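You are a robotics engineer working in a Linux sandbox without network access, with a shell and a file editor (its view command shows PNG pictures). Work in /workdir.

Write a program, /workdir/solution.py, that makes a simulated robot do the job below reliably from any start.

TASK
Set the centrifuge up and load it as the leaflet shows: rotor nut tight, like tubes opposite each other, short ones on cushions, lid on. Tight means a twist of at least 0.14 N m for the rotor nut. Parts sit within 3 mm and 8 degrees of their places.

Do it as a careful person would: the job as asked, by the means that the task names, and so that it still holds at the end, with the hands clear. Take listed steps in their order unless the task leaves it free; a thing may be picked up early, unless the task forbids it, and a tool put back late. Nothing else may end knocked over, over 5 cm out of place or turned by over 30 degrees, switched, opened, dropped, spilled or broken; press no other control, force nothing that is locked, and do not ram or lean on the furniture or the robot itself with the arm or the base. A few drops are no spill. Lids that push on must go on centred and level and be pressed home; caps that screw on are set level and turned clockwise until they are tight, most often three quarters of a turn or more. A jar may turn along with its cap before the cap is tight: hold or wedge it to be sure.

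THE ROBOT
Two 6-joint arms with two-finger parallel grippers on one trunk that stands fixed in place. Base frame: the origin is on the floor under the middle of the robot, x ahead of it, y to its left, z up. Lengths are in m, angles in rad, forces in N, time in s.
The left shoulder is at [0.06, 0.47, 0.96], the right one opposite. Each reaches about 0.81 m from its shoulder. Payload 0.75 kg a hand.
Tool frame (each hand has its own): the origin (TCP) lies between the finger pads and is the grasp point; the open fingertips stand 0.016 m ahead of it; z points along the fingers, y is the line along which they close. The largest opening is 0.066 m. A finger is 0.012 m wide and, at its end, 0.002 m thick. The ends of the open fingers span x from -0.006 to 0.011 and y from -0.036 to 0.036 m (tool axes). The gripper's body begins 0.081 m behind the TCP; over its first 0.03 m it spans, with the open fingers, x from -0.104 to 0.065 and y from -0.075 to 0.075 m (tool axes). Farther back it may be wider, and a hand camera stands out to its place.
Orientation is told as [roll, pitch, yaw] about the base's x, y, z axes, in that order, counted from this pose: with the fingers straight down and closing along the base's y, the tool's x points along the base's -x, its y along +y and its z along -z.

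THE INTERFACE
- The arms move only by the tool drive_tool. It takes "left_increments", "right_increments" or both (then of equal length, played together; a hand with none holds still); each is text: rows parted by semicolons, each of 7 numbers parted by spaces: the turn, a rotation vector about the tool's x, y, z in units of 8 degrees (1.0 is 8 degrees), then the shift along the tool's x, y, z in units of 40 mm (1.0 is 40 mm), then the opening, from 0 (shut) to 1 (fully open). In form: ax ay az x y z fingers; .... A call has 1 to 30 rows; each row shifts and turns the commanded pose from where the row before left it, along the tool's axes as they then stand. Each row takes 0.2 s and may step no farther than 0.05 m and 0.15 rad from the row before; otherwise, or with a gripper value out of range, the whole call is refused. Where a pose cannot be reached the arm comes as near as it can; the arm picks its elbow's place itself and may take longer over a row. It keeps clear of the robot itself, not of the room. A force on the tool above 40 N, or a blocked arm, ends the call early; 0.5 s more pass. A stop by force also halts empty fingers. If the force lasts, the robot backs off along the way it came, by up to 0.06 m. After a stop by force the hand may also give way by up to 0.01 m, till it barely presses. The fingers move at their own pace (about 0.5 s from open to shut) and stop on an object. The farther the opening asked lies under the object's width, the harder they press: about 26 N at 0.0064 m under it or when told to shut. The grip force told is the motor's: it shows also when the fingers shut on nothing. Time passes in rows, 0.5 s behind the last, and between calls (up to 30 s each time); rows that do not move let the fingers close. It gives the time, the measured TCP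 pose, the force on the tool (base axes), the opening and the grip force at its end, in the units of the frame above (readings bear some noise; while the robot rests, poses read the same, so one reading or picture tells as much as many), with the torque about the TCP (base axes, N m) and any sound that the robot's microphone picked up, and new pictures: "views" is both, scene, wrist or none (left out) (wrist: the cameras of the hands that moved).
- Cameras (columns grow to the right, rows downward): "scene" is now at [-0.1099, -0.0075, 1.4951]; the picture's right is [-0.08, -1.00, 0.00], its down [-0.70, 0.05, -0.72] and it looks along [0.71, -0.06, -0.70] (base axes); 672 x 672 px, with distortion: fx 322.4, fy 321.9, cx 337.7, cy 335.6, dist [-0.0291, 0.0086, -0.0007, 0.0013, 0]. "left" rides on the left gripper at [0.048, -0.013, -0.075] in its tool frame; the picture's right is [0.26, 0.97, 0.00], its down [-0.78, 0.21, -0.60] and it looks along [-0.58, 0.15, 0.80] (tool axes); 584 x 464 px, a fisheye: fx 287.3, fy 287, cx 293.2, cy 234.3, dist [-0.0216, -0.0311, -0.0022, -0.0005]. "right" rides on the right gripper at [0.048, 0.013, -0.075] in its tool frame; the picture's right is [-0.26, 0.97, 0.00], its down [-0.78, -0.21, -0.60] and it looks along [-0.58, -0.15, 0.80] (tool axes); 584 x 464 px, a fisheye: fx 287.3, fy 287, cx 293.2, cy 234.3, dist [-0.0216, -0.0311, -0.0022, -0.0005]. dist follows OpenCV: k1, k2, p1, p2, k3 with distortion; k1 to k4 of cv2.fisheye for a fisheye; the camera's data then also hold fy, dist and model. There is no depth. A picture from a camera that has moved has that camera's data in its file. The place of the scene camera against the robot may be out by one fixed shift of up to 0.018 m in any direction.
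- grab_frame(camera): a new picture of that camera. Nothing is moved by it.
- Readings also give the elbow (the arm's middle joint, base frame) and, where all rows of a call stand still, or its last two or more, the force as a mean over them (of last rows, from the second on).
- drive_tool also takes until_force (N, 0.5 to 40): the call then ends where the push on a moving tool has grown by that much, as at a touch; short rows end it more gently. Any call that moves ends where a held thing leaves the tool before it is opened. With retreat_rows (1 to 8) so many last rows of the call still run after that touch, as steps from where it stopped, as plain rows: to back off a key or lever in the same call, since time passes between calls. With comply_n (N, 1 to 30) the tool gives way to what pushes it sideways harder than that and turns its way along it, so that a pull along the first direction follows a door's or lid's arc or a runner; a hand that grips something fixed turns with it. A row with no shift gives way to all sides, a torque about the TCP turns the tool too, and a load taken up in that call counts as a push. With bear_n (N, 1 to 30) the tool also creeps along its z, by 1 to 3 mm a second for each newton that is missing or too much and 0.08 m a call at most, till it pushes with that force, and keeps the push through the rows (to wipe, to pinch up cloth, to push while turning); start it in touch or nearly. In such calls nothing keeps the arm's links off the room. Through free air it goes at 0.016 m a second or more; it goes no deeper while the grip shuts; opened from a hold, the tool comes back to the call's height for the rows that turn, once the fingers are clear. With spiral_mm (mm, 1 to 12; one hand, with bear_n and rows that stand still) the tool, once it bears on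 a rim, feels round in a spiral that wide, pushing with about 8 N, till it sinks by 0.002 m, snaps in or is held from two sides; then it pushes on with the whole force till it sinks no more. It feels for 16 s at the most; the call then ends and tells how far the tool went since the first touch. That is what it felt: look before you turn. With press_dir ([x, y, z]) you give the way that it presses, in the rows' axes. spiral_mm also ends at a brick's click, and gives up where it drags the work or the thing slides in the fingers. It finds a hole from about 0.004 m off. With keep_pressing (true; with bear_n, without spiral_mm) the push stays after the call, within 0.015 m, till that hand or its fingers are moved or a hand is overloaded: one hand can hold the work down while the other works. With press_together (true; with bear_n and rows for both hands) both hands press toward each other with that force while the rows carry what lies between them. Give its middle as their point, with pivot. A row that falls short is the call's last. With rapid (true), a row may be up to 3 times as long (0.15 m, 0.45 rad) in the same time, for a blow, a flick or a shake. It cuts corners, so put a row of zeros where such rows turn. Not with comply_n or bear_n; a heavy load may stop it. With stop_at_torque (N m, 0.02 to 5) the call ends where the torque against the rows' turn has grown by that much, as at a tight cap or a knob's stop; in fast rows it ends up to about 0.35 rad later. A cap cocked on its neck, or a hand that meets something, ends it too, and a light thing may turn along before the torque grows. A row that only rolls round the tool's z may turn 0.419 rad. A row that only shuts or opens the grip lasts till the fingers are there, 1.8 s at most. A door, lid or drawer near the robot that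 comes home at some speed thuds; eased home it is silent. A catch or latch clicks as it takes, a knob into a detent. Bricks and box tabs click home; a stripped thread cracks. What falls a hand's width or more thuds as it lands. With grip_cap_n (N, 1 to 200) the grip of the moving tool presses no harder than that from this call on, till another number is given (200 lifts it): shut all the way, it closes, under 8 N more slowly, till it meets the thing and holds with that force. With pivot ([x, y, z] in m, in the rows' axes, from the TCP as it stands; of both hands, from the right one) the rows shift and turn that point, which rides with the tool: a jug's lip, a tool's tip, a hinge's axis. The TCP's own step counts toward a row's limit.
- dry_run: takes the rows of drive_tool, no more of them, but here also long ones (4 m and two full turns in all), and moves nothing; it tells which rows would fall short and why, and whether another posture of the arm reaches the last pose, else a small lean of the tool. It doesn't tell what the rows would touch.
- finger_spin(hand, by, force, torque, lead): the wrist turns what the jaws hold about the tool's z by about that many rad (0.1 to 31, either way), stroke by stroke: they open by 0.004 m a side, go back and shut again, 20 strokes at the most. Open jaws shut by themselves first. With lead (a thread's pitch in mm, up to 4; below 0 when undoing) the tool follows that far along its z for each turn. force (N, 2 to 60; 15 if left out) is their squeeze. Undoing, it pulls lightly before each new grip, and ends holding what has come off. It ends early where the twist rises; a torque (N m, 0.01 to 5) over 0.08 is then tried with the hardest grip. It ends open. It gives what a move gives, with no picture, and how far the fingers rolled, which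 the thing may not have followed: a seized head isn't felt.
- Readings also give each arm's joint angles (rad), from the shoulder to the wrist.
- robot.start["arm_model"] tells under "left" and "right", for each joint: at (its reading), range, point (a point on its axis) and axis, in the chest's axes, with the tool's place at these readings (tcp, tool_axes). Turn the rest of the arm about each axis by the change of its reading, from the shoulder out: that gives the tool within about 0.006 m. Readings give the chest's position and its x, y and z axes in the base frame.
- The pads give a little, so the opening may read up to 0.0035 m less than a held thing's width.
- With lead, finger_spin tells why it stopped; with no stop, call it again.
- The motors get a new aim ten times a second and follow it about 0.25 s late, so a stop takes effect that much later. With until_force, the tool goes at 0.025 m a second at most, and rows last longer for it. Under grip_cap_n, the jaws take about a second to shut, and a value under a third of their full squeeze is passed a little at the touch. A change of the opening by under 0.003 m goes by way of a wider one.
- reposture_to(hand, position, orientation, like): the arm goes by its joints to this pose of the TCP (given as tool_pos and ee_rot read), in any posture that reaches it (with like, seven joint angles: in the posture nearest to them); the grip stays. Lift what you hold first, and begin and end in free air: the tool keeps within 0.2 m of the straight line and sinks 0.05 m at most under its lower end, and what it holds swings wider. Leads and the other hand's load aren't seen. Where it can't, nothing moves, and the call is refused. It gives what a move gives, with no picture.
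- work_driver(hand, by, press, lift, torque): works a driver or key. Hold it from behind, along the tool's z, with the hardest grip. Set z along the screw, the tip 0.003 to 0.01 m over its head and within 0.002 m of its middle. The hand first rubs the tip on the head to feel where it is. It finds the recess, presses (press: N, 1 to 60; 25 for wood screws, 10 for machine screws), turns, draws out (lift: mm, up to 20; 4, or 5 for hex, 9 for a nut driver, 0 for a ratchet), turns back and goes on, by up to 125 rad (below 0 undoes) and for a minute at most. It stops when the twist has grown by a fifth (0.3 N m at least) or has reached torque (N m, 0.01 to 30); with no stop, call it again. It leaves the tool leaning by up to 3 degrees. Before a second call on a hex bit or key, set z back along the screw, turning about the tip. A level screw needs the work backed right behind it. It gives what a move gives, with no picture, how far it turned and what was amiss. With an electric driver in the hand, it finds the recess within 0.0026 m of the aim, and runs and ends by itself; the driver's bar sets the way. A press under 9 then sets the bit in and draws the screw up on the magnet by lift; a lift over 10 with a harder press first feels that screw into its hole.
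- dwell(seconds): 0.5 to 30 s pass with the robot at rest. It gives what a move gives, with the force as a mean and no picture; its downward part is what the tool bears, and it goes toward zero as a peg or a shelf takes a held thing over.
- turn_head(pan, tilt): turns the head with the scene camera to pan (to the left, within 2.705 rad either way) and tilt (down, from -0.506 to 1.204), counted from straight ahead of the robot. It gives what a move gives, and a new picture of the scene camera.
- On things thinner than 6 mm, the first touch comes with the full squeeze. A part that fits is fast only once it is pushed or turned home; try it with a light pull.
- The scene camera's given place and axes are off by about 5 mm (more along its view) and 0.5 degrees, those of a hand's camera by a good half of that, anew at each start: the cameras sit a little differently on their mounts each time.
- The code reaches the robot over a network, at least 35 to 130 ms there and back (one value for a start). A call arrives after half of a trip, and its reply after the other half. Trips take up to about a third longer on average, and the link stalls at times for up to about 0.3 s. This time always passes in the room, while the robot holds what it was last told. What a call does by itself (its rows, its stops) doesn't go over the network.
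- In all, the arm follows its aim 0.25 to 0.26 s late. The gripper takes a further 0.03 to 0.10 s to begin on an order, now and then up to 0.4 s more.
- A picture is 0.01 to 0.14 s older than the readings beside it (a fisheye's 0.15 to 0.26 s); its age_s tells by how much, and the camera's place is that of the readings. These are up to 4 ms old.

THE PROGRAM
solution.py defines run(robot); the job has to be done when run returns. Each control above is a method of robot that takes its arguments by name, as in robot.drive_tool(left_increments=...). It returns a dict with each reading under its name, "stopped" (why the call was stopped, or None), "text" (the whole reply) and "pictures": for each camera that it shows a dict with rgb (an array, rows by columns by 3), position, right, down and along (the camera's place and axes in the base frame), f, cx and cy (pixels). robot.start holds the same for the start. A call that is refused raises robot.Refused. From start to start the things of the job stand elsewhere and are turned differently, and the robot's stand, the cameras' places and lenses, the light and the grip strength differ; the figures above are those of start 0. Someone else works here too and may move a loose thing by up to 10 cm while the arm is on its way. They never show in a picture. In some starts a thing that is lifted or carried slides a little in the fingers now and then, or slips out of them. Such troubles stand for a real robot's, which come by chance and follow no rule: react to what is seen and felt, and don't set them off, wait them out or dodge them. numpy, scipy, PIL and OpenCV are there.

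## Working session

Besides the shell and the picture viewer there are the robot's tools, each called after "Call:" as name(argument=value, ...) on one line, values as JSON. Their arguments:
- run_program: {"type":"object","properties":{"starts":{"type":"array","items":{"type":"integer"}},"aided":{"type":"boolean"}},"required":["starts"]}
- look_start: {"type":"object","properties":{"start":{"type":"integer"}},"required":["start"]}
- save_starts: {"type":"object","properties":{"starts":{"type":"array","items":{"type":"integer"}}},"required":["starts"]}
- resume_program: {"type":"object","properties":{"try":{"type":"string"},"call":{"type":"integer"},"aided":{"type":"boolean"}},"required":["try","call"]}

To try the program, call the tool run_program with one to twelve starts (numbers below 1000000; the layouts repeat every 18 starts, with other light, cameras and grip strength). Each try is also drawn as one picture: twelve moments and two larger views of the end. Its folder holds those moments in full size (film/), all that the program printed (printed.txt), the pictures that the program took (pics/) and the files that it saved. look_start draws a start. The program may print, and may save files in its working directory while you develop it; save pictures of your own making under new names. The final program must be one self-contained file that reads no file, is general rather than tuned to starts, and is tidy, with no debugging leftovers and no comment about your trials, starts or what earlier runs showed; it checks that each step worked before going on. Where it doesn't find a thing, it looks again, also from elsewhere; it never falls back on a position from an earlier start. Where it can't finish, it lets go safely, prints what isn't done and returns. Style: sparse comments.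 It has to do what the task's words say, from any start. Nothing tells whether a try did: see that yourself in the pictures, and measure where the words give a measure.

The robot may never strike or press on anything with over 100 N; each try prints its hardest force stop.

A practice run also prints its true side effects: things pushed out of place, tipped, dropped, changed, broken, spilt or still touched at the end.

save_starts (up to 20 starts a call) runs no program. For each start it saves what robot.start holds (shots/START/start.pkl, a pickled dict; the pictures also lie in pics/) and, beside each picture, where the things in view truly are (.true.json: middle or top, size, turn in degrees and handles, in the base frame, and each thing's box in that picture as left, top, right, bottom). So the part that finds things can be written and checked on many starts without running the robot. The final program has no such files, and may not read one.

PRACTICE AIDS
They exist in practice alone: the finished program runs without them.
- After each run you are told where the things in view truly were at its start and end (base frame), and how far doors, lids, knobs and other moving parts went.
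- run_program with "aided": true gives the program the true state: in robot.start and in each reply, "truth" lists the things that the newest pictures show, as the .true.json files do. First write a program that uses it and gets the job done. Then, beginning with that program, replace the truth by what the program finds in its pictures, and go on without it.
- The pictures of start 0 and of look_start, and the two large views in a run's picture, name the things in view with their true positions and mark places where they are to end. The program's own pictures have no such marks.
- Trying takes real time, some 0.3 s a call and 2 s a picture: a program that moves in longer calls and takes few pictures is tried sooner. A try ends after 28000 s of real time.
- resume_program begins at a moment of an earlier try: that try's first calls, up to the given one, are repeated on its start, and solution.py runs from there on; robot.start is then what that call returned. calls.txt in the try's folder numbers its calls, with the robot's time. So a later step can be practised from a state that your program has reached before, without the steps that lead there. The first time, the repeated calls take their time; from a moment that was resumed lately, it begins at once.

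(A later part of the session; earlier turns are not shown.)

```bash
cd /workdir && cat mk.sh && wc -l src/*.py dev/dbg.py dev/rec.py && cat src/p1_geom.py src/p2_vision.py
```

```text
#!/bin/bash
cd /workdir; cat src/p*.py dev/dbg.py dev/rec.py $@ > solution.py; python3 -m py_compile solution.py && python3 -m pyflakes solution.py 2>/dev/null | head
   137 src/p1_geom.py
   267 src/p2_vision.py
   230 src/p3_things.py
   208 src/p4_arm.py
   151 src/p5_bench.py
   251 src/p6_plan.py
   277 src/p7_see.py
   277 src/p8_job.py
   201 src/p9_job.py
    38 dev/dbg.py
    75 dev/rec.py
  2112 total
"""Sets up and loads a bench centrifuge with two arms and their hand cameras.

Poses are 4x4 matrices in the base frame. A part's origin is the middle of its foot, its z runs up its axis.
"""
import copy
import itertools

import cv2
import numpy as np
from scipy.optimize import least_squares, linear_sum_assignment
from scipy.spatial.distance import cdist
from scipy.spatial.transform import Rotation

MM = 0.001
DEG = np.pi / 180
TABLE = 0.74
UP = np.array([0.0, 0.0, 1.0])


class Trouble(Exception):
    """A step that did not work out."""


# ---------------------------------------------------------------- poses

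def move(x, y=None, z=None):
    v = np.asarray(x, float) if y is None else np.stack(np.broadcast_arrays(x, y, z), -1)
    T = np.tile(np.eye(4), v.shape[:-1] + (1, 1))
    T[..., :3, 3] = v
    return T


def turn(i, j, angle):
    T = np.tile(np.eye(4), np.shape(angle) + (1, 1))
    T[..., i, i] = T[..., j, j] = np.cos(angle)
    T[..., j, i] = np.sin(angle)
    T[..., i, j] = -T[..., j, i]
    return T


def rx(angle):
    return turn(1, 2, angle)


def ry(angle):
    return turn(2, 0, angle)


def rz(angle):
    return turn(0, 1, angle)


def inv(T):
    return np.linalg.inv(T)


def pos(T):
    return T[..., :3, 3]


def axis(T):
    return T[..., :3, 2]


def norm(v):
    return np.linalg.norm(v, axis=-1)


def unit(v):
    return np.asarray(v, float) / (norm(v)[..., None] + 1e-12)


def wrap(angle, period=2 * np.pi):
    return (angle + period / 2) % period - period / 2


def carry(T, points):
    return np.asarray(points, float) @ np.swapaxes(T[..., :3, :3], -1, -2) + (T[..., None, :3, 3] if T.ndim > 2 else pos(T))


def twist(v):
    T = move(v[3:])
    T[:3, :3] = cv2.Rodrigues(np.array(v[:3], float))[0]
    return T


def untwist(T):
    return np.concatenate([Rotation.from_matrix(T[..., :3, :3]).as_rotvec(), pos(T)], -1)


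def heading(T):
    return np.arctan2(T[1, 0], T[0, 0])


def along(point, direction):
    """The pose at a point with its z along a direction and its y level."""
    d = unit(direction)
    return move(point) @ rz(np.arctan2(d[1], d[0])) @ ry(np.arccos(np.clip(d[2], -1, 1)))


def aim(azimuth, tilt):
    """Fingers pointing down, then tilted toward an azimuth; the hand camera is on the low side."""
    return rz(azimuth) @ ry(np.pi - np.asarray(tilt, float))


# ---------------------------------------------------------------- kinematics

SHOULDER = {'left': np.array([0.06, 0.47, 0.96]), 'right': np.array([0.06, -0.47, 0.96])}
MIRROR = {'left': -1, 'right': 1}
UPPER, FORE, HAND = np.array([0.05955, 0, 0.3]), 0.3, 0.1997
CRANK = np.arctan2(UPPER[0], UPPER[2])
LOW = np.array([-2.9, -1.7, CRANK + 0.1, -2.9, 0.15, -2.93])
HIGH = np.array([2.9, 1.19, 2.9, 2.9, 2.15, 2.93])


def forward(side, q):
    m, q = MIRROR[side], np.moveaxis(np.asarray(q, float), -1, 0)
    return (move(SHOULDER[side]) @ rz(m * q[0]) @ ry(q[1]) @ move(UPPER) @ ry(q[2]) @ move(0, 0, FORE)
            @ rz(m * q[3]) @ ry(q[4]) @ rz(m * q[5]) @ move(0, 0, HAND))


def inverse(side, T):
    """Joint angles for a pose; out of reach, the elbow's angle goes on falling below its limit."""
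    m, upper = MIRROR[side], norm(UPPER)
    d = pos(T) - HAND * axis(T) - SHOULDER[side]
    c = (norm(d) ** 2 - upper ** 2 - FORE ** 2) / (2 * upper * FORE)
    bend = np.arccos(np.clip(c, -1, 1))
    pan = np.arctan2(d[..., 1], d[..., 0])
    lift = (np.arctan2(norm(d[..., :2]), d[..., 2]) - CRANK
            - np.arctan2(FORE * np.sin(bend), upper + FORE * np.cos(bend)))
    W = ry(-lift - bend - CRANK) @ rz(-pan) @ T
    return np.stack([m * pan, lift, bend + CRANK - 5 * np.maximum(c - 1, 0), m * np.arctan2(W[..., 1, 2], W[..., 0, 2]),
                     np.arccos(np.clip(W[..., 2, 2], -1, 1)), m * np.arctan2(W[..., 2, 1], -W[..., 2, 0])], -1)


def slack(q):
    return np.minimum(q - LOW, HIGH - q).min(-1)


# ---------------------------------------------------------------- outlines
# An outline has a row for each point: place, direction of travel, and the mix of log colours that is higher on its left.

ANY, DARK = np.zeros(3), np.full(3, -1 / 3)
RED, BLUE, ORANGE = np.array([1, -1, 0]), np.array([-0.5, -0.5, 1]), np.array([1, 0, -1])
YELLOW, PURPLE, GREEN = np.array([0.5, 0.5, -1]), np.array([0.5, -1, 0.5]), np.array([-0.5, 1, -0.5])


def hoop(radius, z, count, colour):
    a = np.arange(count) * 2 * np.pi / count
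    c, s, o = np.cos(a), np.sin(a), np.zeros(count)
    return np.column_stack([radius * c, radius * s, o + z, -s, c, o, np.tile(colour, (count, 1))])


def line(a, b, count, colour):
    a, b, t = np.array(a, float), np.array(b, float), (np.arange(count)[:, None] + 0.5) / count
    return np.column_stack([a + t * (b - a), np.tile([*unit(b - a), *colour], (count, 1))])


def placed(T, outline):
    return np.column_stack([carry(T, outline[:, :3]), outline[:, 3:6] @ T[:3, :3].T, outline[:, 6:]])


def behind(points, eye, radius, z0, z1):
    """Which points an upright cylinder at the origin hides from the eye."""
    P = points[:, :3]
    d = eye - P
    t = (np.array([[z0], [z1]]) - P[:, 2]) / np.where(abs(d[:, 2]) < 1e-9, 1e-9, d[:, 2])
    enter, leave = np.clip(t.min(0), 0, 1), np.clip(t.max(0), 0, 1)
    nearest = np.clip(-(P[:, :2] * d[:, :2]).sum(1) / ((d[:, :2] ** 2).sum(1) + 1e-12), enter, leave)
    return (leave > enter) & (norm(P[:, :2] + nearest[:, None] * d[:, :2]) < radius)


def seen_through(points, eye, radius, z):
    P = points[:, :3]
    crossing = P + ((z - P[:, 2]) / (eye[2] - P[:, 2]))[:, None] * (eye - P)
    return norm(crossing[:, :2]) < radius


def cylinder(eye, radius, z0, z1, colour):
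    count = int(np.clip(radius / 0.0004, 20, 60))
    top, foot = hoop(radius, z1, count, colour), hoop(radius, z0, count, colour)
    foot[:, 3:6] *= -1
    rims = []
    for rim, faces_eye in ((top, eye[2] > z1), (foot, eye[2] < z0)):
        rim[:, 3:6] *= 1 if faces_eye else -1
        rims.append(rim[(rim[:, :2] @ eye[:2] < radius ** 2) == faces_eye])
    away = norm(eye[:2])
    if away > 1.3 * radius:
        for sign, za, zb in ((1, z0, z1), (-1, z1, z0)):
            a = np.arctan2(eye[1], eye[0]) + sign * np.arccos(radius / away)
            x, y = radius * np.cos(a), radius * np.sin(a)
            rims.append(line([x, y, za], [x, y, zb], int((z1 - z0) / 0.003) + 2, colour))
    return np.vstack(rims)


def stack(cylinders, marks=()):
    """The outline of cylinders on one axis, with rings marked on their top faces."""
    def outline(eye):
        found = []
        for i, piece in enumerate(cylinders):
            E = cylinder(eye, *piece)
            for radius, z0, z1, _ in cylinders[:i] + cylinders[i + 1:]:
                E = E[~behind(E, eye, radius + 0.3 * MM, z0 - 0.3 * MM, z1 + 0.3 * MM)]
            found.append(E)
        found += [hoop(radius, z, 20, colour) for radius, z, colour in marks if eye[2] - z > 0.35 * norm(eye)]
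        return np.vstack(found)
    return outline


# ---------------------------------------------------------------- pictures

class Blob:
    """The middle and the half axes of a convex patch in a picture."""

    def __init__(self, points):
        m = cv2.moments(cv2.convexHull(np.asarray(points, np.float32)))
        self.area = m['m00'] + 1e-9
        self.middle = np.array([m['m10'], m['m01']]) / self.area
        values, vectors = np.linalg.eigh(np.array([[m['mu20'], m['mu11']], [m['mu11'], m['mu02']]]) / self.area)
        self.axes = vectors * (2 * np.sqrt(abs(values))) @ vectors.T


class View:
    def __init__(self, picture, white=1.0):
        self.rgb = cv2.GaussianBlur(picture['rgb'].astype(np.float32) / np.float32(white), (0, 0), 0.7)
        self.size = np.array(self.rgb.shape[1::-1])
        self.fisheye, self.k = picture['model'] == 'fisheye', np.array(picture['dist'], float)
        self.f, self.c = np.array([picture['f'], picture['fy']]), np.array([picture['cx'], picture['cy']])
        u, _, vt = np.linalg.svd(np.column_stack([picture['right'], picture['down'], picture['along']]))
        self.T = move(picture['position'])
        self.T[:3, :3] = u @ vt
        self.blind = np.ones(self.rgb.shape[:2], np.uint8)
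        self.blind[3:-3, 3:-3] = 0
        if self.fisheye:
            rows, columns = np.indices(self.blind.shape)
            self.blind[np.hypot(columns - self.c[0], rows - self.c[1]) > 280] = 1
        self.slopes, self.patches = None, {}

    def lens(self, X):
        k = self.k
        if self.fisheye:
            r = np.hypot(X[..., 0], X[..., 1]) + 1e-12
            t = np.minimum(np.arctan2(r, X[..., 2]), 1.3)
            return X[..., :2] * (t * np.polyval([*k[::-1], 1], t * t) / r)[..., None] * self.f + self.c
        x, y = np.moveaxis(np.clip(X[..., :2] / np.maximum(X[..., 2:], 1e-3), -2, 2), -1, 0)
        r2 = x * x + y * y
        d = np.polyval([k[4], k[1], k[0], 1], r2)
        return np.stack([x * d + 2 * k[2] * x * y + k[3] * (r2 + 2 * x * x),
                         y * d + 2 * k[3] * x * y + k[2] * (r2 + 2 * y * y)], -1) * self.f + self.c

    def project(self, points):
        return self.lens((points - pos(self.T)) @ self.T[:3, :3])

    def ray(self, uv):
        m = (np.asarray(uv, float) - self.c) / self.f
        guess = m.copy()
        for _ in range(10):
            r = norm(guess)[..., None] + 1e-12
            X = np.concatenate([guess * np.sin(r) / r, np.cos(r)] if self.fisheye else [guess, r * 0 + 1], -1)
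            guess = guess + m - (self.lens(X) - self.c) / self.f
        return unit(X) @ self.T[:3, :3].T

    def on_level(self, uv, z):
        d = self.ray(uv)
        return pos(self.T) + d * ((z - self.T[2, 3]) / np.minimum(d[..., 2:], -1e-3))

    def at(self, image, uv):
        i = np.clip(np.rint(uv).astype(int), 0, self.size - 1)
        return image[i[..., 1], i[..., 0]]

    def paint(self, image, hulls, grow=0):
        for points in hulls:
            hull = cv2.convexHull(np.rint(self.project(points) * 8).astype(np.int32))
            cv2.fillConvexPoly(image, hull, 1, shift=3)
            if grow:
                cv2.polylines(image, [hull], True, 1, 2 * grow + 1, shift=3)
        return image

    def mask(self, hue):
        """Where the picture has a hue (in degrees from red toward blue) or, for None, is black."""
        log = np.log(self.rgb + 14)
        strength, angle = cv2.cartToPolar(log[..., 0] - log[..., 1], log[..., 2] - log[..., 1])
        if hue is None:
            grey, width = cv2.max(cv2.max(self.rgb[..., 0], self.rgb[..., 1]), self.rgb[..., 2]), 31 if self.fisheye else 7
            around = cv2.morphologyEx(cv2.resize(grey, None, fx=0.25, fy=0.25), cv2.MORPH_CLOSE, np.ones((width, width)))
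            grey = grey / np.clip(cv2.resize(around, tuple(self.size)), 1, 170)
            found = (grey < 0.5) & (strength < 0.3) & (self.blind == 0)
            labels = cv2.connectedComponents(found.astype(np.uint8))[1]
            return (np.bincount(labels[found & (grey < 0.36)], minlength=labels.max() + 1) > 1)[labels]
        return (np.cos(angle - hue * DEG) > np.cos(22 * DEG)) & (strength > (0.42 if hue > 90 else 0.27)) & (self.blind == 0)

    def blobs(self, hue):
        if hue not in self.patches:
            contours = cv2.findContours(self.mask(hue).astype(np.uint8), cv2.RETR_LIST, cv2.CHAIN_APPROX_SIMPLE)[0]
            self.patches[hue] = [Blob((c + [[0.4, 0], [-0.4, 0], [0, 0.4], [0, -0.4]]).reshape(-1, 2))
                                 for c in contours if cv2.contourArea(c, True) < -5]
        return self.patches[hue]

    def normals(self, E):
        uv = self.project(E[:, :3])
        t = unit(self.project(E[:, :3] + 1e-4 * E[:, 3:6]) - uv)
        return uv, np.column_stack([-t[:, 1], t[:, 0]])

    def outline(self, shape, T):
        E = placed(T, shape(carry(inv(T), pos(self.T))))
        return E[self.at(self.blind, self.project(E[:, :3])) == 0]

    def without(self, hulls):
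        """The same picture, blind where some things stand in the way."""
        view = copy.copy(self)
        view.blind, view.slopes, view.patches = self.paint(self.blind.copy(), hulls, 2), None, {}
        return view

    def snap(self, uv, normal, colour, span):
        """The offset along each normal to the nearest strong edge of the right kind, and whether there is one."""
        s = np.arange(-span - 2.5, span + 2.51, 0.5)
        where = (uv[:, None] + s[:, None] * normal[:, None]).astype(np.float32)
        rgb = cv2.remap(self.rgb, where, None, cv2.INTER_CUBIC, borderMode=cv2.BORDER_REPLICATE)
        log = np.log(np.maximum(rgb, 0) + 14)
        fall, s, i = log[:, :-2] - log[:, 2:], s[1:-1], np.arange(len(uv))
        fall = np.where(colour.any(1)[:, None], (fall * colour[:, None]).sum(2), abs(fall).mean(2))
        peak, inner = np.zeros_like(fall), fall[:, 3:-3]
        peak[:, 3:-3] = inner * ((inner >= fall[:, 4:-2]) & (inner >= fall[:, 2:-4]))
        j = np.clip((np.minimum(peak, 0.2) * np.exp(-0.75 * (s / span) ** 2)).argmax(1), 3, len(s) - 4)
        strong, steep = peak[i, j] > 0.03, norm(rgb[:, 2:] - rgb[:, :-2])
        j += np.stack([steep[i, j + k] for k in range(-2, 3)]).argmax(0) - 2
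        a, b, c = steep[i, j - 1], steep[i, j], steep[i, j + 1]
        offset = s[j] + 0.5 * np.clip(0.5 * (a - c) / np.minimum(a - 2 * b + c, -1e-6), -1, 1)
        return offset, strong & (self.at(self.blind, uv + offset[:, None] * normal) == 0)

    def agreement(self, E, motions, by_length):
        """How well an outline lies on blurred edges of the picture after each of many rigid motions.

        By length, each pixel of the outline gains on an edge and loses off one."""
        if self.slopes is None:
            log = cv2.GaussianBlur(np.log(self.rgb + 14), (0, 0), 2.0 if self.fisheye else 1.2)
            self.slopes = np.stack(np.gradient(log, axis=(1, 0)), 2) * (self.blind == 0)[..., None, None]
        points = carry(motions, E[:, :3])
        uv = self.project(points)
        run = self.project(points + 1e-4 * (carry(motions, E[:, 3:6]) - pos(motions)[:, None])) - uv
        slope, t = self.at(self.slopes, uv), unit(run)
        fall = slope[..., 0, :] * t[..., 1:] - slope[..., 1, :] * t[..., :1]
        fall = np.where(E[:, 6:].any(1), (fall * E[:, 6:]).sum(-1), abs(fall).mean(-1) * (1 if by_length else 0.6))
        if by_length:
            return ((0.08 * np.tanh(fall / 0.08) - 0.02) * norm(run) / 0.3).sum(1)
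        return np.clip(fall, -0.04, 0.06).sum(1)


def grid(*ranges):
    """All twists made of the given values for the three turns and three shifts."""
    v = np.array(list(itertools.product(*map(np.atleast_1d, ranges))), float)
    T = move(v[:, 3:])
    T[:, :3, :3] = Rotation.from_rotvec(v[:, :3]).as_matrix()
    return T


def steps(reach, step):
    return np.arange(-round(reach / step), round(reach / step) + 1) * step


def search(views, shape, T, twists, about=None, sigma=None):
    """The best of many poses round a given one; with sigma, far ones must earn their distance."""
    about = T if about is None else about
    if not views:
        return T
    motions = about @ twists @ inv(about)
    outlines = [view.outline(shape, T) for view in views]
    stride = 1 + sum(map(len, outlines)) // 130 if len(motions) > 2000 and sigma is None else 1
    score = np.concatenate([sum(view.agreement(E[::stride], motions[i:i + 1000], sigma is not None) for view, E in zip(views, outlines))
                            for i in range(0, len(motions), 1000)])
    if sigma is not None:
        score -= 0.07 * ((untwist(twists) / sigma) ** 2).sum(1)
    return motions[score.argmax()] @ T


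def fit(views, shape, T, sigma, about=None, spans=(6, 4, 3, 2, 2), prior=None):
    """Moves a shape onto the edges in the pictures. Returns its pose and the share of its outline that was matched."""
    prior = T if prior is None else prior
    about = prior if about is None else about
    sigma, rest = np.maximum(sigma, 1e-6), inv(about) @ prior
    x, matched = untwist(inv(about) @ T @ inv(rest)), 0.0
    for span in spans:
        T = about @ twist(x) @ rest
        nudges = np.array([about @ twist(x + d) @ rest @ inv(T) for d in 1e-5 * np.eye(6)])
        J, r, visible = [np.zeros((0, 6))], [np.zeros(0)], 0
        for view in views:
            E = view.outline(shape, T)
            if len(E):
                uv, normal = view.normals(E)
                offset, found = view.snap(uv, normal, E[:, 6:], span)
                J.append(((view.project(carry(nudges, E[:, :3])) - uv) * normal).sum(2).T[found] / 1e-5)
                r.append(offset[found])
                visible += len(E)
        J, r, d = np.vstack(J), np.concatenate(r), np.zeros(6)
        for k in range(6):
            w = 4 / (1 + ((J @ d - r) / max(0.7, span / (1 + k / 2))) ** 2) ** 2
            d = np.linalg.solve(J.T @ (J * w[:, None]) + np.diag(sigma ** -2), J.T @ (w * r) - x / sigma ** 2)
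        x = x + d
        matched = (abs(J @ d - r) < 1).sum() / max(visible, 15)
    return about @ twist(x) @ rest, matched


def spread(turns, shifts):
    return np.concatenate([np.broadcast_to(turns, 3) * DEG, np.broadcast_to(shifts, 3) * MM])
```

```bash
cd /workdir && cat src/p3_things.py src/p4_arm.py
```

```text
# ---------------------------------------------------------------- the hand

STROKE, PAD = 0.066, np.array([0.0037, 0, 0.0115])
# Sections of a finger, in mm: z, the span of x, and the span of y counted outward from half the opening.
FINGER = np.array([[16.5, -1, 8.5, -0.6, 1.5], [0, -7, 12, 1, 8.6], [-18, -13.5, 15.5, 2.8, 16.3], [-36, -20, 19, 4.5, 24],
                   [-48, -24.5, 28, 5, 28], [-57, -27, 27, 6, 28], [-81, -22, 22, 6, 28]]) * MM
FINGER_EDGES = np.array([[[-2.2, -0.25, 12.0], [-24.9, 6.0, -50.8]], [[3.05, -0.63, 15.34], [0.09, -0.61, 15.48]],
                         [[15.5, 17.0, -19.4], [8.57, 2.24, 15.2]], [[0.51, 1.87, -7.15], [-14.0, 5.8, -47.5]],
                         [[6.53, 3.76, -23.7], [3.19, 1.79, -5.76]]]) * MM


def finger_outline(eye):
    found = []
    for sign in (1, -1):
        for (a, b), count in zip((FINGER_EDGES + [0, STROKE / 2, 0]) * [1, sign, 1], (20, 5, 16, 14, 10)):
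            found.append(line(a, b, count, sign * DARK))
    return np.vstack(found)


def finger_hulls(opening):
    corners = np.array([[[x, y + opening / 2, z] for x in (x0, x1) for y in (y0, y1)] for z, x0, x1, y0, y1 in FINGER])
    return [corners[i:i + 2].reshape(-1, 3) * [1, sign, 1] for i in range(len(FINGER) - 1) for sign in (1, -1)]


def body_boxes(side):
    y = 14.5 * MIRROR[side]
    return np.array([[[-24, -75, -111], [24, 75, -81]], [[24, y - 12, -98], [67, y + 12, -71]],
                     [[-104, -32, -145], [-50, 32, -103]], [[-50, -24, -145], [34, 24, -111]],
                     [[-36, -36, -235], [36, 36, -145]]]) * MM


def hand_hulls(side, opening):
    return finger_hulls(opening) + [np.array(list(itertools.product(*box.T))) for box in body_boxes(side)]


def hand_points(side, opening):
    """Points on the hand's surface, closer together toward the fingertips."""
    found = []
    for z in np.array([16.5, 11, 4, -4, -13, -23, -34, -46, -58, -70]) * MM:
        x0, x1, y0, y1 = (np.interp(-z, -FINGER[:, 0], column) for column in FINGER.T[1:])
        found += [[x, sign * (y + opening / 2), z] for x in np.linspace(x0, x1, int((x1 - x0) / 0.012) + 3)
                  for y in (y0, y1) for sign in (1, -1)]
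    for low, high in body_boxes(side):
        P = np.array(list(itertools.product(*(np.linspace(a, b, int((b - a) / 0.022) + 2) for a, b in zip(low, high)))))
        found += list(P[((P == low) | (P == high)).any(1)])
    return np.array(found)


# ---------------------------------------------------------------- the centrifuge, from its spindle's axis at the table

DECK, LEDGE, BOWL_FLOOR, BASE_TOP, SHAFT_TOP, STUD_TOP = 0.1007, 0.0944, 0.0308, 0.0418, 0.088, 0.108
RECESS, BOWL, BASE = 0.1052, 0.0969, 0.0236
BODY_MIDDLE, BODY_HALF = np.array([-0.025, 0]), np.array([0.145, 0.12])
BODY_CORNERS = np.array(list(itertools.product(*zip(BODY_MIDDLE - BODY_HALF, BODY_MIDDLE + BODY_HALF), (0, DECK))))


def rim_outline(eye):
    recess, ledge = hoop(RECESS, DECK, 90, DARK), hoop(BOWL, LEDGE, 90, DARK)
    return np.vstack([recess[recess[:, :2] @ eye[:2] < 0.9 * RECESS ** 2],
                      ledge[(ledge[:, :2] @ eye[:2] < 0.9 * BOWL ** 2) & seen_through(ledge, eye, RECESS - 2 * MM, DECK)]])


def label_outline(eye):
    corners = [[x, y, DECK] for x, y in ((-0.158, -0.1047), (-0.1184, -0.1047), (-0.1184, 0.1047), (-0.158, 0.1047))]
    return np.vstack([line(corners[i], corners[(i + 1) % 4], (8, 30)[i % 2], DARK) for i in range(4)])


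def deck_outline(eye):
    return np.vstack([rim_outline(eye), label_outline(eye)])


def machine_outline(eye):
    inside = np.vstack([hoop(BOWL, BOWL_FLOOR, 90, -DARK), cylinder(eye, BASE, BOWL_FLOOR, BASE_TOP, DARK)])
    inside = inside[seen_through(inside, eye, RECESS - 2 * MM, DECK) & seen_through(inside, eye, BOWL - 2 * MM, LEDGE)]
    return np.vstack([deck_outline(eye), inside])


def machine_gap(P):
    r, z = norm(P[:, :2]), P[:, 2]
    body = box_gap(*(abs(P[:, :2] - BODY_MIDDLE) - BODY_HALF).T, z - DECK)
    hollow = np.minimum(box_gap(r - BOWL, BOWL_FLOOR - z), box_gap(r - RECESS, LEDGE - z))
    spindle = [box_gap(r - radius, z - top) for radius, top in ((BASE, BASE_TOP), (0.0064, SHAFT_TOP), (0.003, STUD_TOP))]
    return np.min([np.maximum(body, -hollow), *spindle], 0)


# ---------------------------------------------------------------- the leaflet, from the middle of its lower edge

CARD_HALF, CARD_HEIGHT, CARD_LEAN = 0.21, 0.312, ry(20 * DEG)


def leaflet_outline(eye):
    corners = carry(CARD_LEAN, [[0, y * CARD_HALF, z * CARD_HEIGHT] for y, z in ((-1, 0), (-1, 1), (1, 1), (1, 0))])
    return np.vstack([line(corners[i], corners[(i + 1) % 4], 25, ORANGE if i == 3 else -DARK) for i in range(4)])


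def leaflet_gap(P):
    x, y, z = (P @ CARD_LEAN[:3, :3]).T
    return box_gap(-x, abs(y) - CARD_HALF, z - CARD_HEIGHT)


# ---------------------------------------------------------------- the rotor, with a hole on its x axis

HUB, HUB_TOP, LEAN = 0.0185, 0.040, 30 * DEG
ROTOR_FOOT, ROTOR_TURN = BASE_TOP + 0.010, 30 * DEG
MOUTH = move(0.0519, 0, 0.0363) @ ry(-LEAN)


def rotor_outline(eye):
    def side(point):
        return point * [1, 0, 1] - [0, point[0] * np.tan(30 * DEG), 0], point + [0, point[0] * np.tan(30 * DEG), 0]

    crest, skirt = carry(MOUTH, [[0.0196, 0, 0], [0.0196, 0, -0.014]])
    found = [hoop(HUB, HUB_TOP, 36, ANY)]
    for k in range(6):
        facet = rz(k * 60 * DEG)
        local = carry(inv(facet), eye)
        x, _, z = carry(inv(MOUTH), local)
        pieces = [line(*side(np.array([0.0059, 0, HUB_TOP])), 3, ANY)]
        if x > 0.0196:
            pieces.append(line(*side(skirt), 14, BLUE))
        elif z > 0.01:
            pieces.append(line(*side(crest), 14, BLUE))
        if z > 0.35 * norm(local - pos(MOUTH)):
            hole = placed(MOUTH, hoop(0.0102, 0, 24, ANY))
            pieces.append(hole[~behind(hole, local, HUB + MM, 0.02, HUB_TOP)])
        found.append(placed(facet, np.vstack(pieces)))
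    return np.vstack(found)


def rotor_gap(P):
    r, z = norm(P[:, :2]), P[:, 2]
    out = np.max(abs(P[:, :2] @ [[1, 0.5, -0.5], [0, 0.866, 0.866]]), 1)
    funnel = np.maximum((z - MOUTH[2, 3] - (out - MOUTH[0, 3]) * np.tan(LEAN)) * np.cos(LEAN), z - 0.046)
    return np.minimum(np.max([funnel, out - 0.076, -z], 0), np.max([r - HUB, z - HUB_TOP, -z], 0))


# ---------------------------------------------------------------- the trays

TRAY_HALF, TRAY_FLOOR, TRAY_RIM, HOLDER_TOP = np.array([0.155, 0.125]), 0.004, 0.010, 0.028
HOLDERS = [move(0.128, y, 0) for y in np.linspace(-0.1, 0.1, 6)]


def tray_outline(eye):
    corners = [[x * TRAY_HALF[0], y * TRAY_HALF[1], TRAY_RIM] for x, y in ((-1, -1), (1, -1), (1, 1), (-1, 1))]
    return np.vstack([line(corners[i], corners[(i + 1) % 4], 25, ORANGE) for i in range(4)]
                     + [placed(T, hoop(0.01, HOLDER_TOP, 8, ANY)) for T in HOLDERS])


def tray_gap(P):
    rim = box_gap(abs((abs(P[:, :2]) - TRAY_HALF).max(1) + 2 * MM) - 2 * MM, P[:, 2] - TRAY_RIM)
    off = np.hypot(P[:, 0] - HOLDERS[0][0, 3], P[:, 1] - np.clip(P[:, 1] - wrap(P[:, 1] - 0.02, 0.04), -0.1, 0.1))
    return np.minimum(rim, box_gap(off - 0.0133, P[:, 2] - HOLDER_TOP))


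def box_gap(*beyond):
    return norm(np.maximum(np.stack(beyond, -1), 0)) + np.minimum(np.max(beyond, 0), 0)


# ---------------------------------------------------------------- the parts

class Kind:
    """A sort of part: cylinders (radius, bottom, top, colour), and where the fingers take it (height, radius)."""

    def __init__(self, name, count, hue, cylinders, grip, marks=(), outline=None, lies=False):
        self.name, self.count, self.hue, self.cylinders, self.lies = name, count, hue, cylinders, lies
        self.grip_height, self.grip_radius = grip
        self.outline = outline or stack(cylinders, marks)
        self.radius, self.length = max(c[0] for c in cylinders), max(c[2] for c in cylinders)
        self.hulls = [np.vstack([hoop(r, z, 12, ANY)[:, :3] for z in (z0, z1)]) for r, z0, z1, _ in cylinders]
        self.patch = np.vstack([hull for hull, c in zip(self.hulls, cylinders) if c[3].any()])
        self.middle = np.array([0, 0, (self.patch[:, 2].min() + self.patch[:, 2].max()) / 2])

    def gap(self, P):
        if self is ROTOR:
            return rotor_gap(P)
        r, z = norm(P[:, :2]), P[:, 2]
        return np.min([box_gap(r - radius, z - z1, z0 - z) for radius, z0, z1, _ in self.cylinders], 0)


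def tube(name, hue, colour, length):
    glass, cap, tip = (0.0063, 0.002, length - 0.016, ANY), (0.0079, length - 0.016, length, colour), 0.0058

    def outline(eye):
        E, ball = stack([glass, cap])(eye), placed(along(tip * UP, eye - tip * UP), hoop(tip, 0, 24, ANY))
        return np.vstack([E[E[:, 2] > 0.008], ball[(ball[:, 2] < tip + 0.1 * MM) & ~behind(ball, eye, *cap[:3])]])

    return Kind(name, 2, hue, [glass, cap], (length - 0.007, 0.0079), outline=outline, lies=True)


KNOB = [(0.0100, 0.035, 0.0465, ANY), (0.0158, 0.0465, 0.060, DARK)]


def lid_outline(eye):
    rims = np.vstack([hoop(0.1034, 0.035, 70, ANY), hoop(0.1024, 0, 70, ANY)])
    return np.vstack([stack(KNOB)(eye), rims[~behind(rims, eye, 0.018, 0.035, 0.062)]])


RING = Kind('damper ring', 1, -41, [(0.0177, 0, 0.010, ORANGE)], (0.006, 0.0177), [(0.0077, 0.010, ANY)])
ROTOR = Kind('rotor', 1, 120, [(0.080, 0.032, 0.048, BLUE)], (0.034, HUB), outline=rotor_outline)
NUT = Kind('rotor nut', 1, None, [(0.0141, 0.0035, 0.0165, DARK)], (0.011, 0.0141),
           [(0.0078, 0.0175, ORANGE), (0.0034, 0.0175, DARK)])
SLEEVE = Kind('sleeve', 6, 4, [(0.0092, 0.0018, 0.0573, RED), (0.0115, 0.0573, 0.066, RED)], (0.062, 0.0115),
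              [(0.0082, 0.066, DARK)], lies=True)
CUSHION = Kind('cushion', 2, None, [(0.0065, 0.0007, 0.0197, DARK)], (0.017, 0.0065), lies=True)
GREEN_TUBE = tube('green tube', -148, GREEN, 0.0627)
PURPLE_TUBE = tube('purple tube', 57, PURPLE, 0.0827)
YELLOW_TUBE = tube('yellow tube', -84, YELLOW, 0.0827)
LID = Kind('lid', 1, None, [(0.1034, 0, 0.035, ANY)] + KNOB, (0.054, 0.0158), outline=lid_outline)
KINDS = [ROTOR, SLEEVE, RING, LID, NUT, YELLOW_TUBE, PURPLE_TUBE, GREEN_TUBE, CUSHION]


def collar_outline(eye):
    E = SLEEVE.outline(eye)
    return E[E[:, 2] > 0.06]


class Part:
    def __init__(self, kind, T):
        self.kind, self.T, self.seated = kind, T, False

    def middle(self):
        return carry(self.T, self.kind.middle)

    def lying(self):
        return axis(self.T)[2] < 0.7

    def hulls(self):
        return [carry(self.T, hull) for hull in self.kind.hulls]


# ---------------------------------------------------------------- an arm

# What the readings miss: joint offsets, the joints' give under gravity, the fingers' place on the wrist, the shoulder's.
ERROR_SPREAD = np.concatenate([[0.04] * 6, [0.03] * 6, spread(0.5, 1.5), [3 * MM] * 3])


def gravity(side, q):
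    m = MIRROR[side]
    upper, fore = np.sin(q[..., 1] + CRANK), np.sin(q[..., 1] + q[..., 2])
    elbow = rz(m * q[..., 0]) @ ry(q[..., 1] + q[..., 2])
    moment = np.cross(axis(forward(side, q)), -UP)
    pitch, roll, bend = ((moment * a).sum(-1) for a in (elbow[..., :3, 1], m * axis(elbow), (elbow @ rz(m * q[..., 3]))[..., :3, 1]))
    return np.stack([0 * fore, 0.55 * upper + 0.35 * fore + 0.1 * pitch, 0.75 * fore + 0.25 * pitch, roll, bend, 0 * fore], -1)


def true_pose(side, q, errors):
    return move(errors[18:]) @ forward(side, q + errors[:6] + errors[6:12] * gravity(side, q)) @ twist(errors[12:18])


SAG = np.array([0, -1.9, -0.4, -0.3, -0.3, 0]) * DEG
PLAY = np.array([0.2, 1.1, 0.4, 0.15, 0.22, 0.12]) * DEG


def rates(pose, q):
    """How a pose turns and shifts, in its own axes, with each joint."""
    T = pose(q + 1e-6 * np.eye(7, 6, -1))
    return untwist(inv(T[0]) @ T[1:]).T / 1e-6


class Arm:
    def __init__(self, robot, side):
        self.robot, self.side, self.twin = robot, side, None
        self.errors, self.fix, self.sightings = np.zeros(21), np.eye(4), []
        self.grip, self.held, self.hold, self.source, self.white = 1.0, None, None, None, 1.0
        self.read(robot.start)
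        self.order, self.taut, self.bias = self.q.copy(), np.zeros(6), np.zeros(6)
        self.told_mount = self.mount = inv(forward(side, self.q)) @ View(robot.start['pictures'][side]).T

    def read(self, reply):
        side, T = self.side, move(reply[self.side + '_tool_pos'])
        T[:3, :3] = Rotation.from_euler('xyz', reply[side + '_ee_rot']).as_matrix()
        q = np.delete(reply[side + '_joint angles'], 2)
        J = rates(lambda q: forward(side, q), q) / spread(0.04, 0.1)[:, None]
        miss = untwist(inv(forward(side, q)) @ T @ ry(np.pi)) / spread(0.04, 0.1)
        self.q = q + np.linalg.solve(J.T @ J + np.eye(6) / (0.04 * DEG) ** 2, J.T @ miss)
        self.opening, self.force = reply[side + '_opening'], np.array(reply[side + '_ft_force'])
        self.torque = np.array(reply[side + '_wrist_torque'])
        if self.held:
            self.held.T = self.pose() @ self.hold

    def pose(self, q=None):
        return self.fix @ true_pose(self.side, self.q if q is None else q, self.errors)

    def correct(self, motion):
        self.fix = motion @ self.fix
        if self.held:
            self.held.T = self.pose() @ self.hold

    def joints(self, T):
        e = self.errors
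        q = ideal = inverse(self.side, move(-e[18:]) @ inv(self.fix) @ T @ inv(twist(e[12:18])))
        for _ in range(2):
            q = ideal - e[:6] - e[6:12] * gravity(self.side, q)
        q[..., 2] = np.where(ideal[..., 2] < CRANK + 0.05, np.minimum(q[..., 2], ideal[..., 2]), q[..., 2])
        return q

    def forearm(self, q):
        elbow = move(SHOULDER[self.side]) @ rz(MIRROR[self.side] * q[..., 0]) @ ry(q[..., 1]) @ move(UPPER)
        return carry(elbow @ ry(q[..., 2]), np.linspace([0, 0, 0], [0, 0, FORE], 7))

    def hulls(self):
        cube = np.array(list(itertools.product((-0.035, 0.035), repeat=3)))
        return ([carry(self.pose(), hull) for hull in hand_hulls(self.side, self.opening)]
                + [(self.forearm(self.q)[:, None] + cube).reshape(-1, 3)])

    def look(self):
        view = View(self.robot.grab_frame(camera=self.side)['pictures'][self.side], self.white)
        self.q = inverse(self.side, view.T @ inv(self.told_mount))
        view.T = self.mount
        view.paint(view.blind, finger_hulls(self.opening), 2)
        view.arm, view.T = self, self.pose() @ self.mount
        return view

    def find_mount(self):
        """Finds the camera's place on the hand from the open fingers' edges."""
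        view = View(self.robot.grab_frame(camera=self.side)['pictures'][self.side])
        view.T, shifts = self.told_mount, steps(9 * MM, MM)
        T = search([view], finger_outline, np.eye(4), grid(0, 0, 0, shifts, shifts, shifts))
        T, matched = fit([view], finger_outline, T, spread(0.25, 3), about=view.T, prior=np.eye(4))
        self.mount = inv(T) @ self.told_mount
        return matched

    def call(self, control, **arguments):
        reply = getattr(self.robot, control)(**arguments)
        for arm in (self, self.twin):
            arm.read(reply)
            arm.order = arm.q if reply['stopped'] else arm.order
        return reply

    def carry_on(self, stopped):
        """Takes up the commands again after a stop, and checks that the fingers still hold their part."""
        if stopped:
            for arm in (self, self.twin):
                arm.reposture(arm.q)
        if self.held and self.opening < self.held.kind.grip_radius:
            raise Trouble('the %s slipped out of the fingers' % self.held.kind.name)
        return stopped

    def drive(self, rows, **options):
        """Plays rows of turns and shifts. Returns why the arm stopped early, or None."""
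        text = '; '.join(' '.join('%.6f' % v for v in (*row / np.repeat([8 * DEG, 0.04], 3), self.grip)) for row in rows)
        reply = self.call('drive_tool', **{self.side + '_increments': text}, **options)
        stopped = reply['stopped'] or ('out of reach' if 'out of reach' in reply['text'] else None)
        if stopped or 'sound' in reply['text'] or 'bear_n' in options: note('TEXT', self.side, stopped, [l for l in reply['text'].split('\n') if not l.startswith(('left', 'right', 'chest', 'head', 'clock'))], self.force)  #D
        return self.carry_on(stopped or 'bear_n' in options)

    def send(self, orders):
        """Plays commanded joint angles, one to a row."""
        for i in range(0, len(orders), 30):
            T = forward(self.side, np.vstack([self.order, *orders[i:i + 30]]))
            rows = untwist(inv(T[:-1]) @ T[1:])
            self.order = orders[i:i + 30][-1]
            stopped = self.drive(rows, rapid=bool((norm(rows[:, :3]) > 0.145).any() or (norm(rows[:, 3:]) > 0.048).any()))
            if stopped:
                return stopped
        return None

    def lead(self, q):
        """How far the command must lie ahead of the joints for their sag, their friction and the load."""
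        return SAG * gravity(self.side, q) + self.taut * PLAY + self.bias

    def reposture(self, q):
        """Gives the arm its command outright, which is more exact than rows are."""
        self.taut = np.sign(np.round((q - self.q) / (0.06 * DEG)))
        order = np.clip(q + self.lead(q), LOW - 0.03, HIGH + 0.03)
        T = forward(self.side, order) @ ry(np.pi)
        try:
            reply = self.call('reposture_to', hand=self.side, position=pos(T).tolist(), like=np.insert(order, 2, 0).tolist(),
                              orientation=Rotation.from_matrix(T[:3, :3]).as_euler('xyz').tolist())
        except self.robot.Refused as refusal:
            note('REFUSED', refusal)  #D
            return None if q is self.q else self.send(list(np.linspace(self.order, order, 4)[1:]))
        self.order = self.order if reply['stopped'] else order
        if reply['stopped'] or 'sound' in reply['text']: note('TEXT', self.side, reply['stopped'], [l for l in reply['text'].split('\n') if not l.startswith(('left', 'right', 'chest', 'head', 'clock'))], self.force)  #D
        return reply['stopped']

    def slacken(self):
        self.bias = np.zeros(6)
        self.reposture(self.q)

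    def bear(self, direction, force, **options):
        self.drive(np.zeros((1 if options else 15, 6)), bear_n=force, press_dir=(direction @ self.pose()[:3, :3]).tolist(), **options)

    def follow(self, path, speed=1.0):
        """Goes through joint angles, easing in and out, and leads each joint by its sag and its friction."""
        orders = [self.order]
        for a, b in zip([self.q, *path], path):
            moving = abs(b - a) > 0.05 * DEG
            self.taut, before = np.where(moving, np.sign(b - a), self.taut), self.taut
            orders.append(np.where(moving & (self.taut != before), a + self.lead(b) - 0.2 * self.taut * PLAY, orders[-1]))
            orders.append(np.where(moving, b + self.lead(b), orders[-1]))
        fine = np.vstack([orders[0]] + [np.linspace(a, b, 5)[1:] for a, b in zip(orders, orders[1:])])
        T = forward(self.side, fine)
        d = untwist(inv(T[:-1]) @ T[1:])
        effort = np.max([norm(d[:, :3]) / 0.125, norm(d[:, 3:]) / 0.04, abs(np.diff(fine, axis=0)).max(1) / 0.14], 0)
        effort = np.concatenate([[0], np.cumsum(effort / np.tile(np.repeat([1, speed], 4), len(path)) + 1e-9)])
        count = int(np.ceil(effort[-1]))
        pace = np.ones(count) if count < 4 else np.concatenate([[0.4, 0.8], np.ones(count - 2), [0.65, 0.3]])
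        marks = np.cumsum(pace) / pace.sum() * effort[-1]
        rows = list(np.column_stack([np.interp(marks, effort, column) for column in fine.T]))
        return self.send(rows + rows[-1:])

    def glide(self, *poses, speed=0.6):
        """Takes the tool along straight lines."""
        way = [self.pose()]
        for T in poses:
            start, step = way[-1], untwist(inv(way[-1]) @ T)
            way += [start @ twist(step * s) for s in np.linspace(0, 1, int(norm(step[3:]) / 0.02 + norm(step[:3]) / 0.2) + 2)[1:]]
        path = np.clip(self.joints(np.array(way[1:])), LOW, HIGH)
        if not self.follow(path, speed):
            self.bias = self.bias + 0.5 * np.clip(path[-1] - self.q, -DEG, DEG)

    def nudge(self, T, gain=0.35):
        """One small step to a tool pose; what the joints fall short is added to their lead."""
        q = np.clip(self.joints(T), LOW, HIGH)
        stopped = self.carry_on(self.reposture(q))
        self.bias = self.bias + gain * (q - self.q)
        return stopped

    def settle(self, goal, leeway, stride=0.012):
        """Nudges the tool down to a pose, till the pads are within some leeway of theirs or get no nearer."""
        away = [np.inf] * 2
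        for attempt in range(8):
            miss = untwist(inv(goal @ move(PAD)) @ self.pose() @ move(PAD))
            note('   settle', six(twist(miss)), self.force)  #D
            away.append(norm(miss[3:]))
            if norm(miss / leeway) < 1.2 + 0.2 * attempt:
                break
            if away[-1] > max(0.8 * away[-3], 3 * MM):
                return self.slacken()
            above = self.pose()[2, 3] - goal[2, 3]
            self.nudge(move(max(above - stride, 0) * UP) @ goal)

    def jaws(self, opening):
        self.grip = float(np.clip(opening / STROKE, 0, 1))
        return self.send([self.order] * 2)
```

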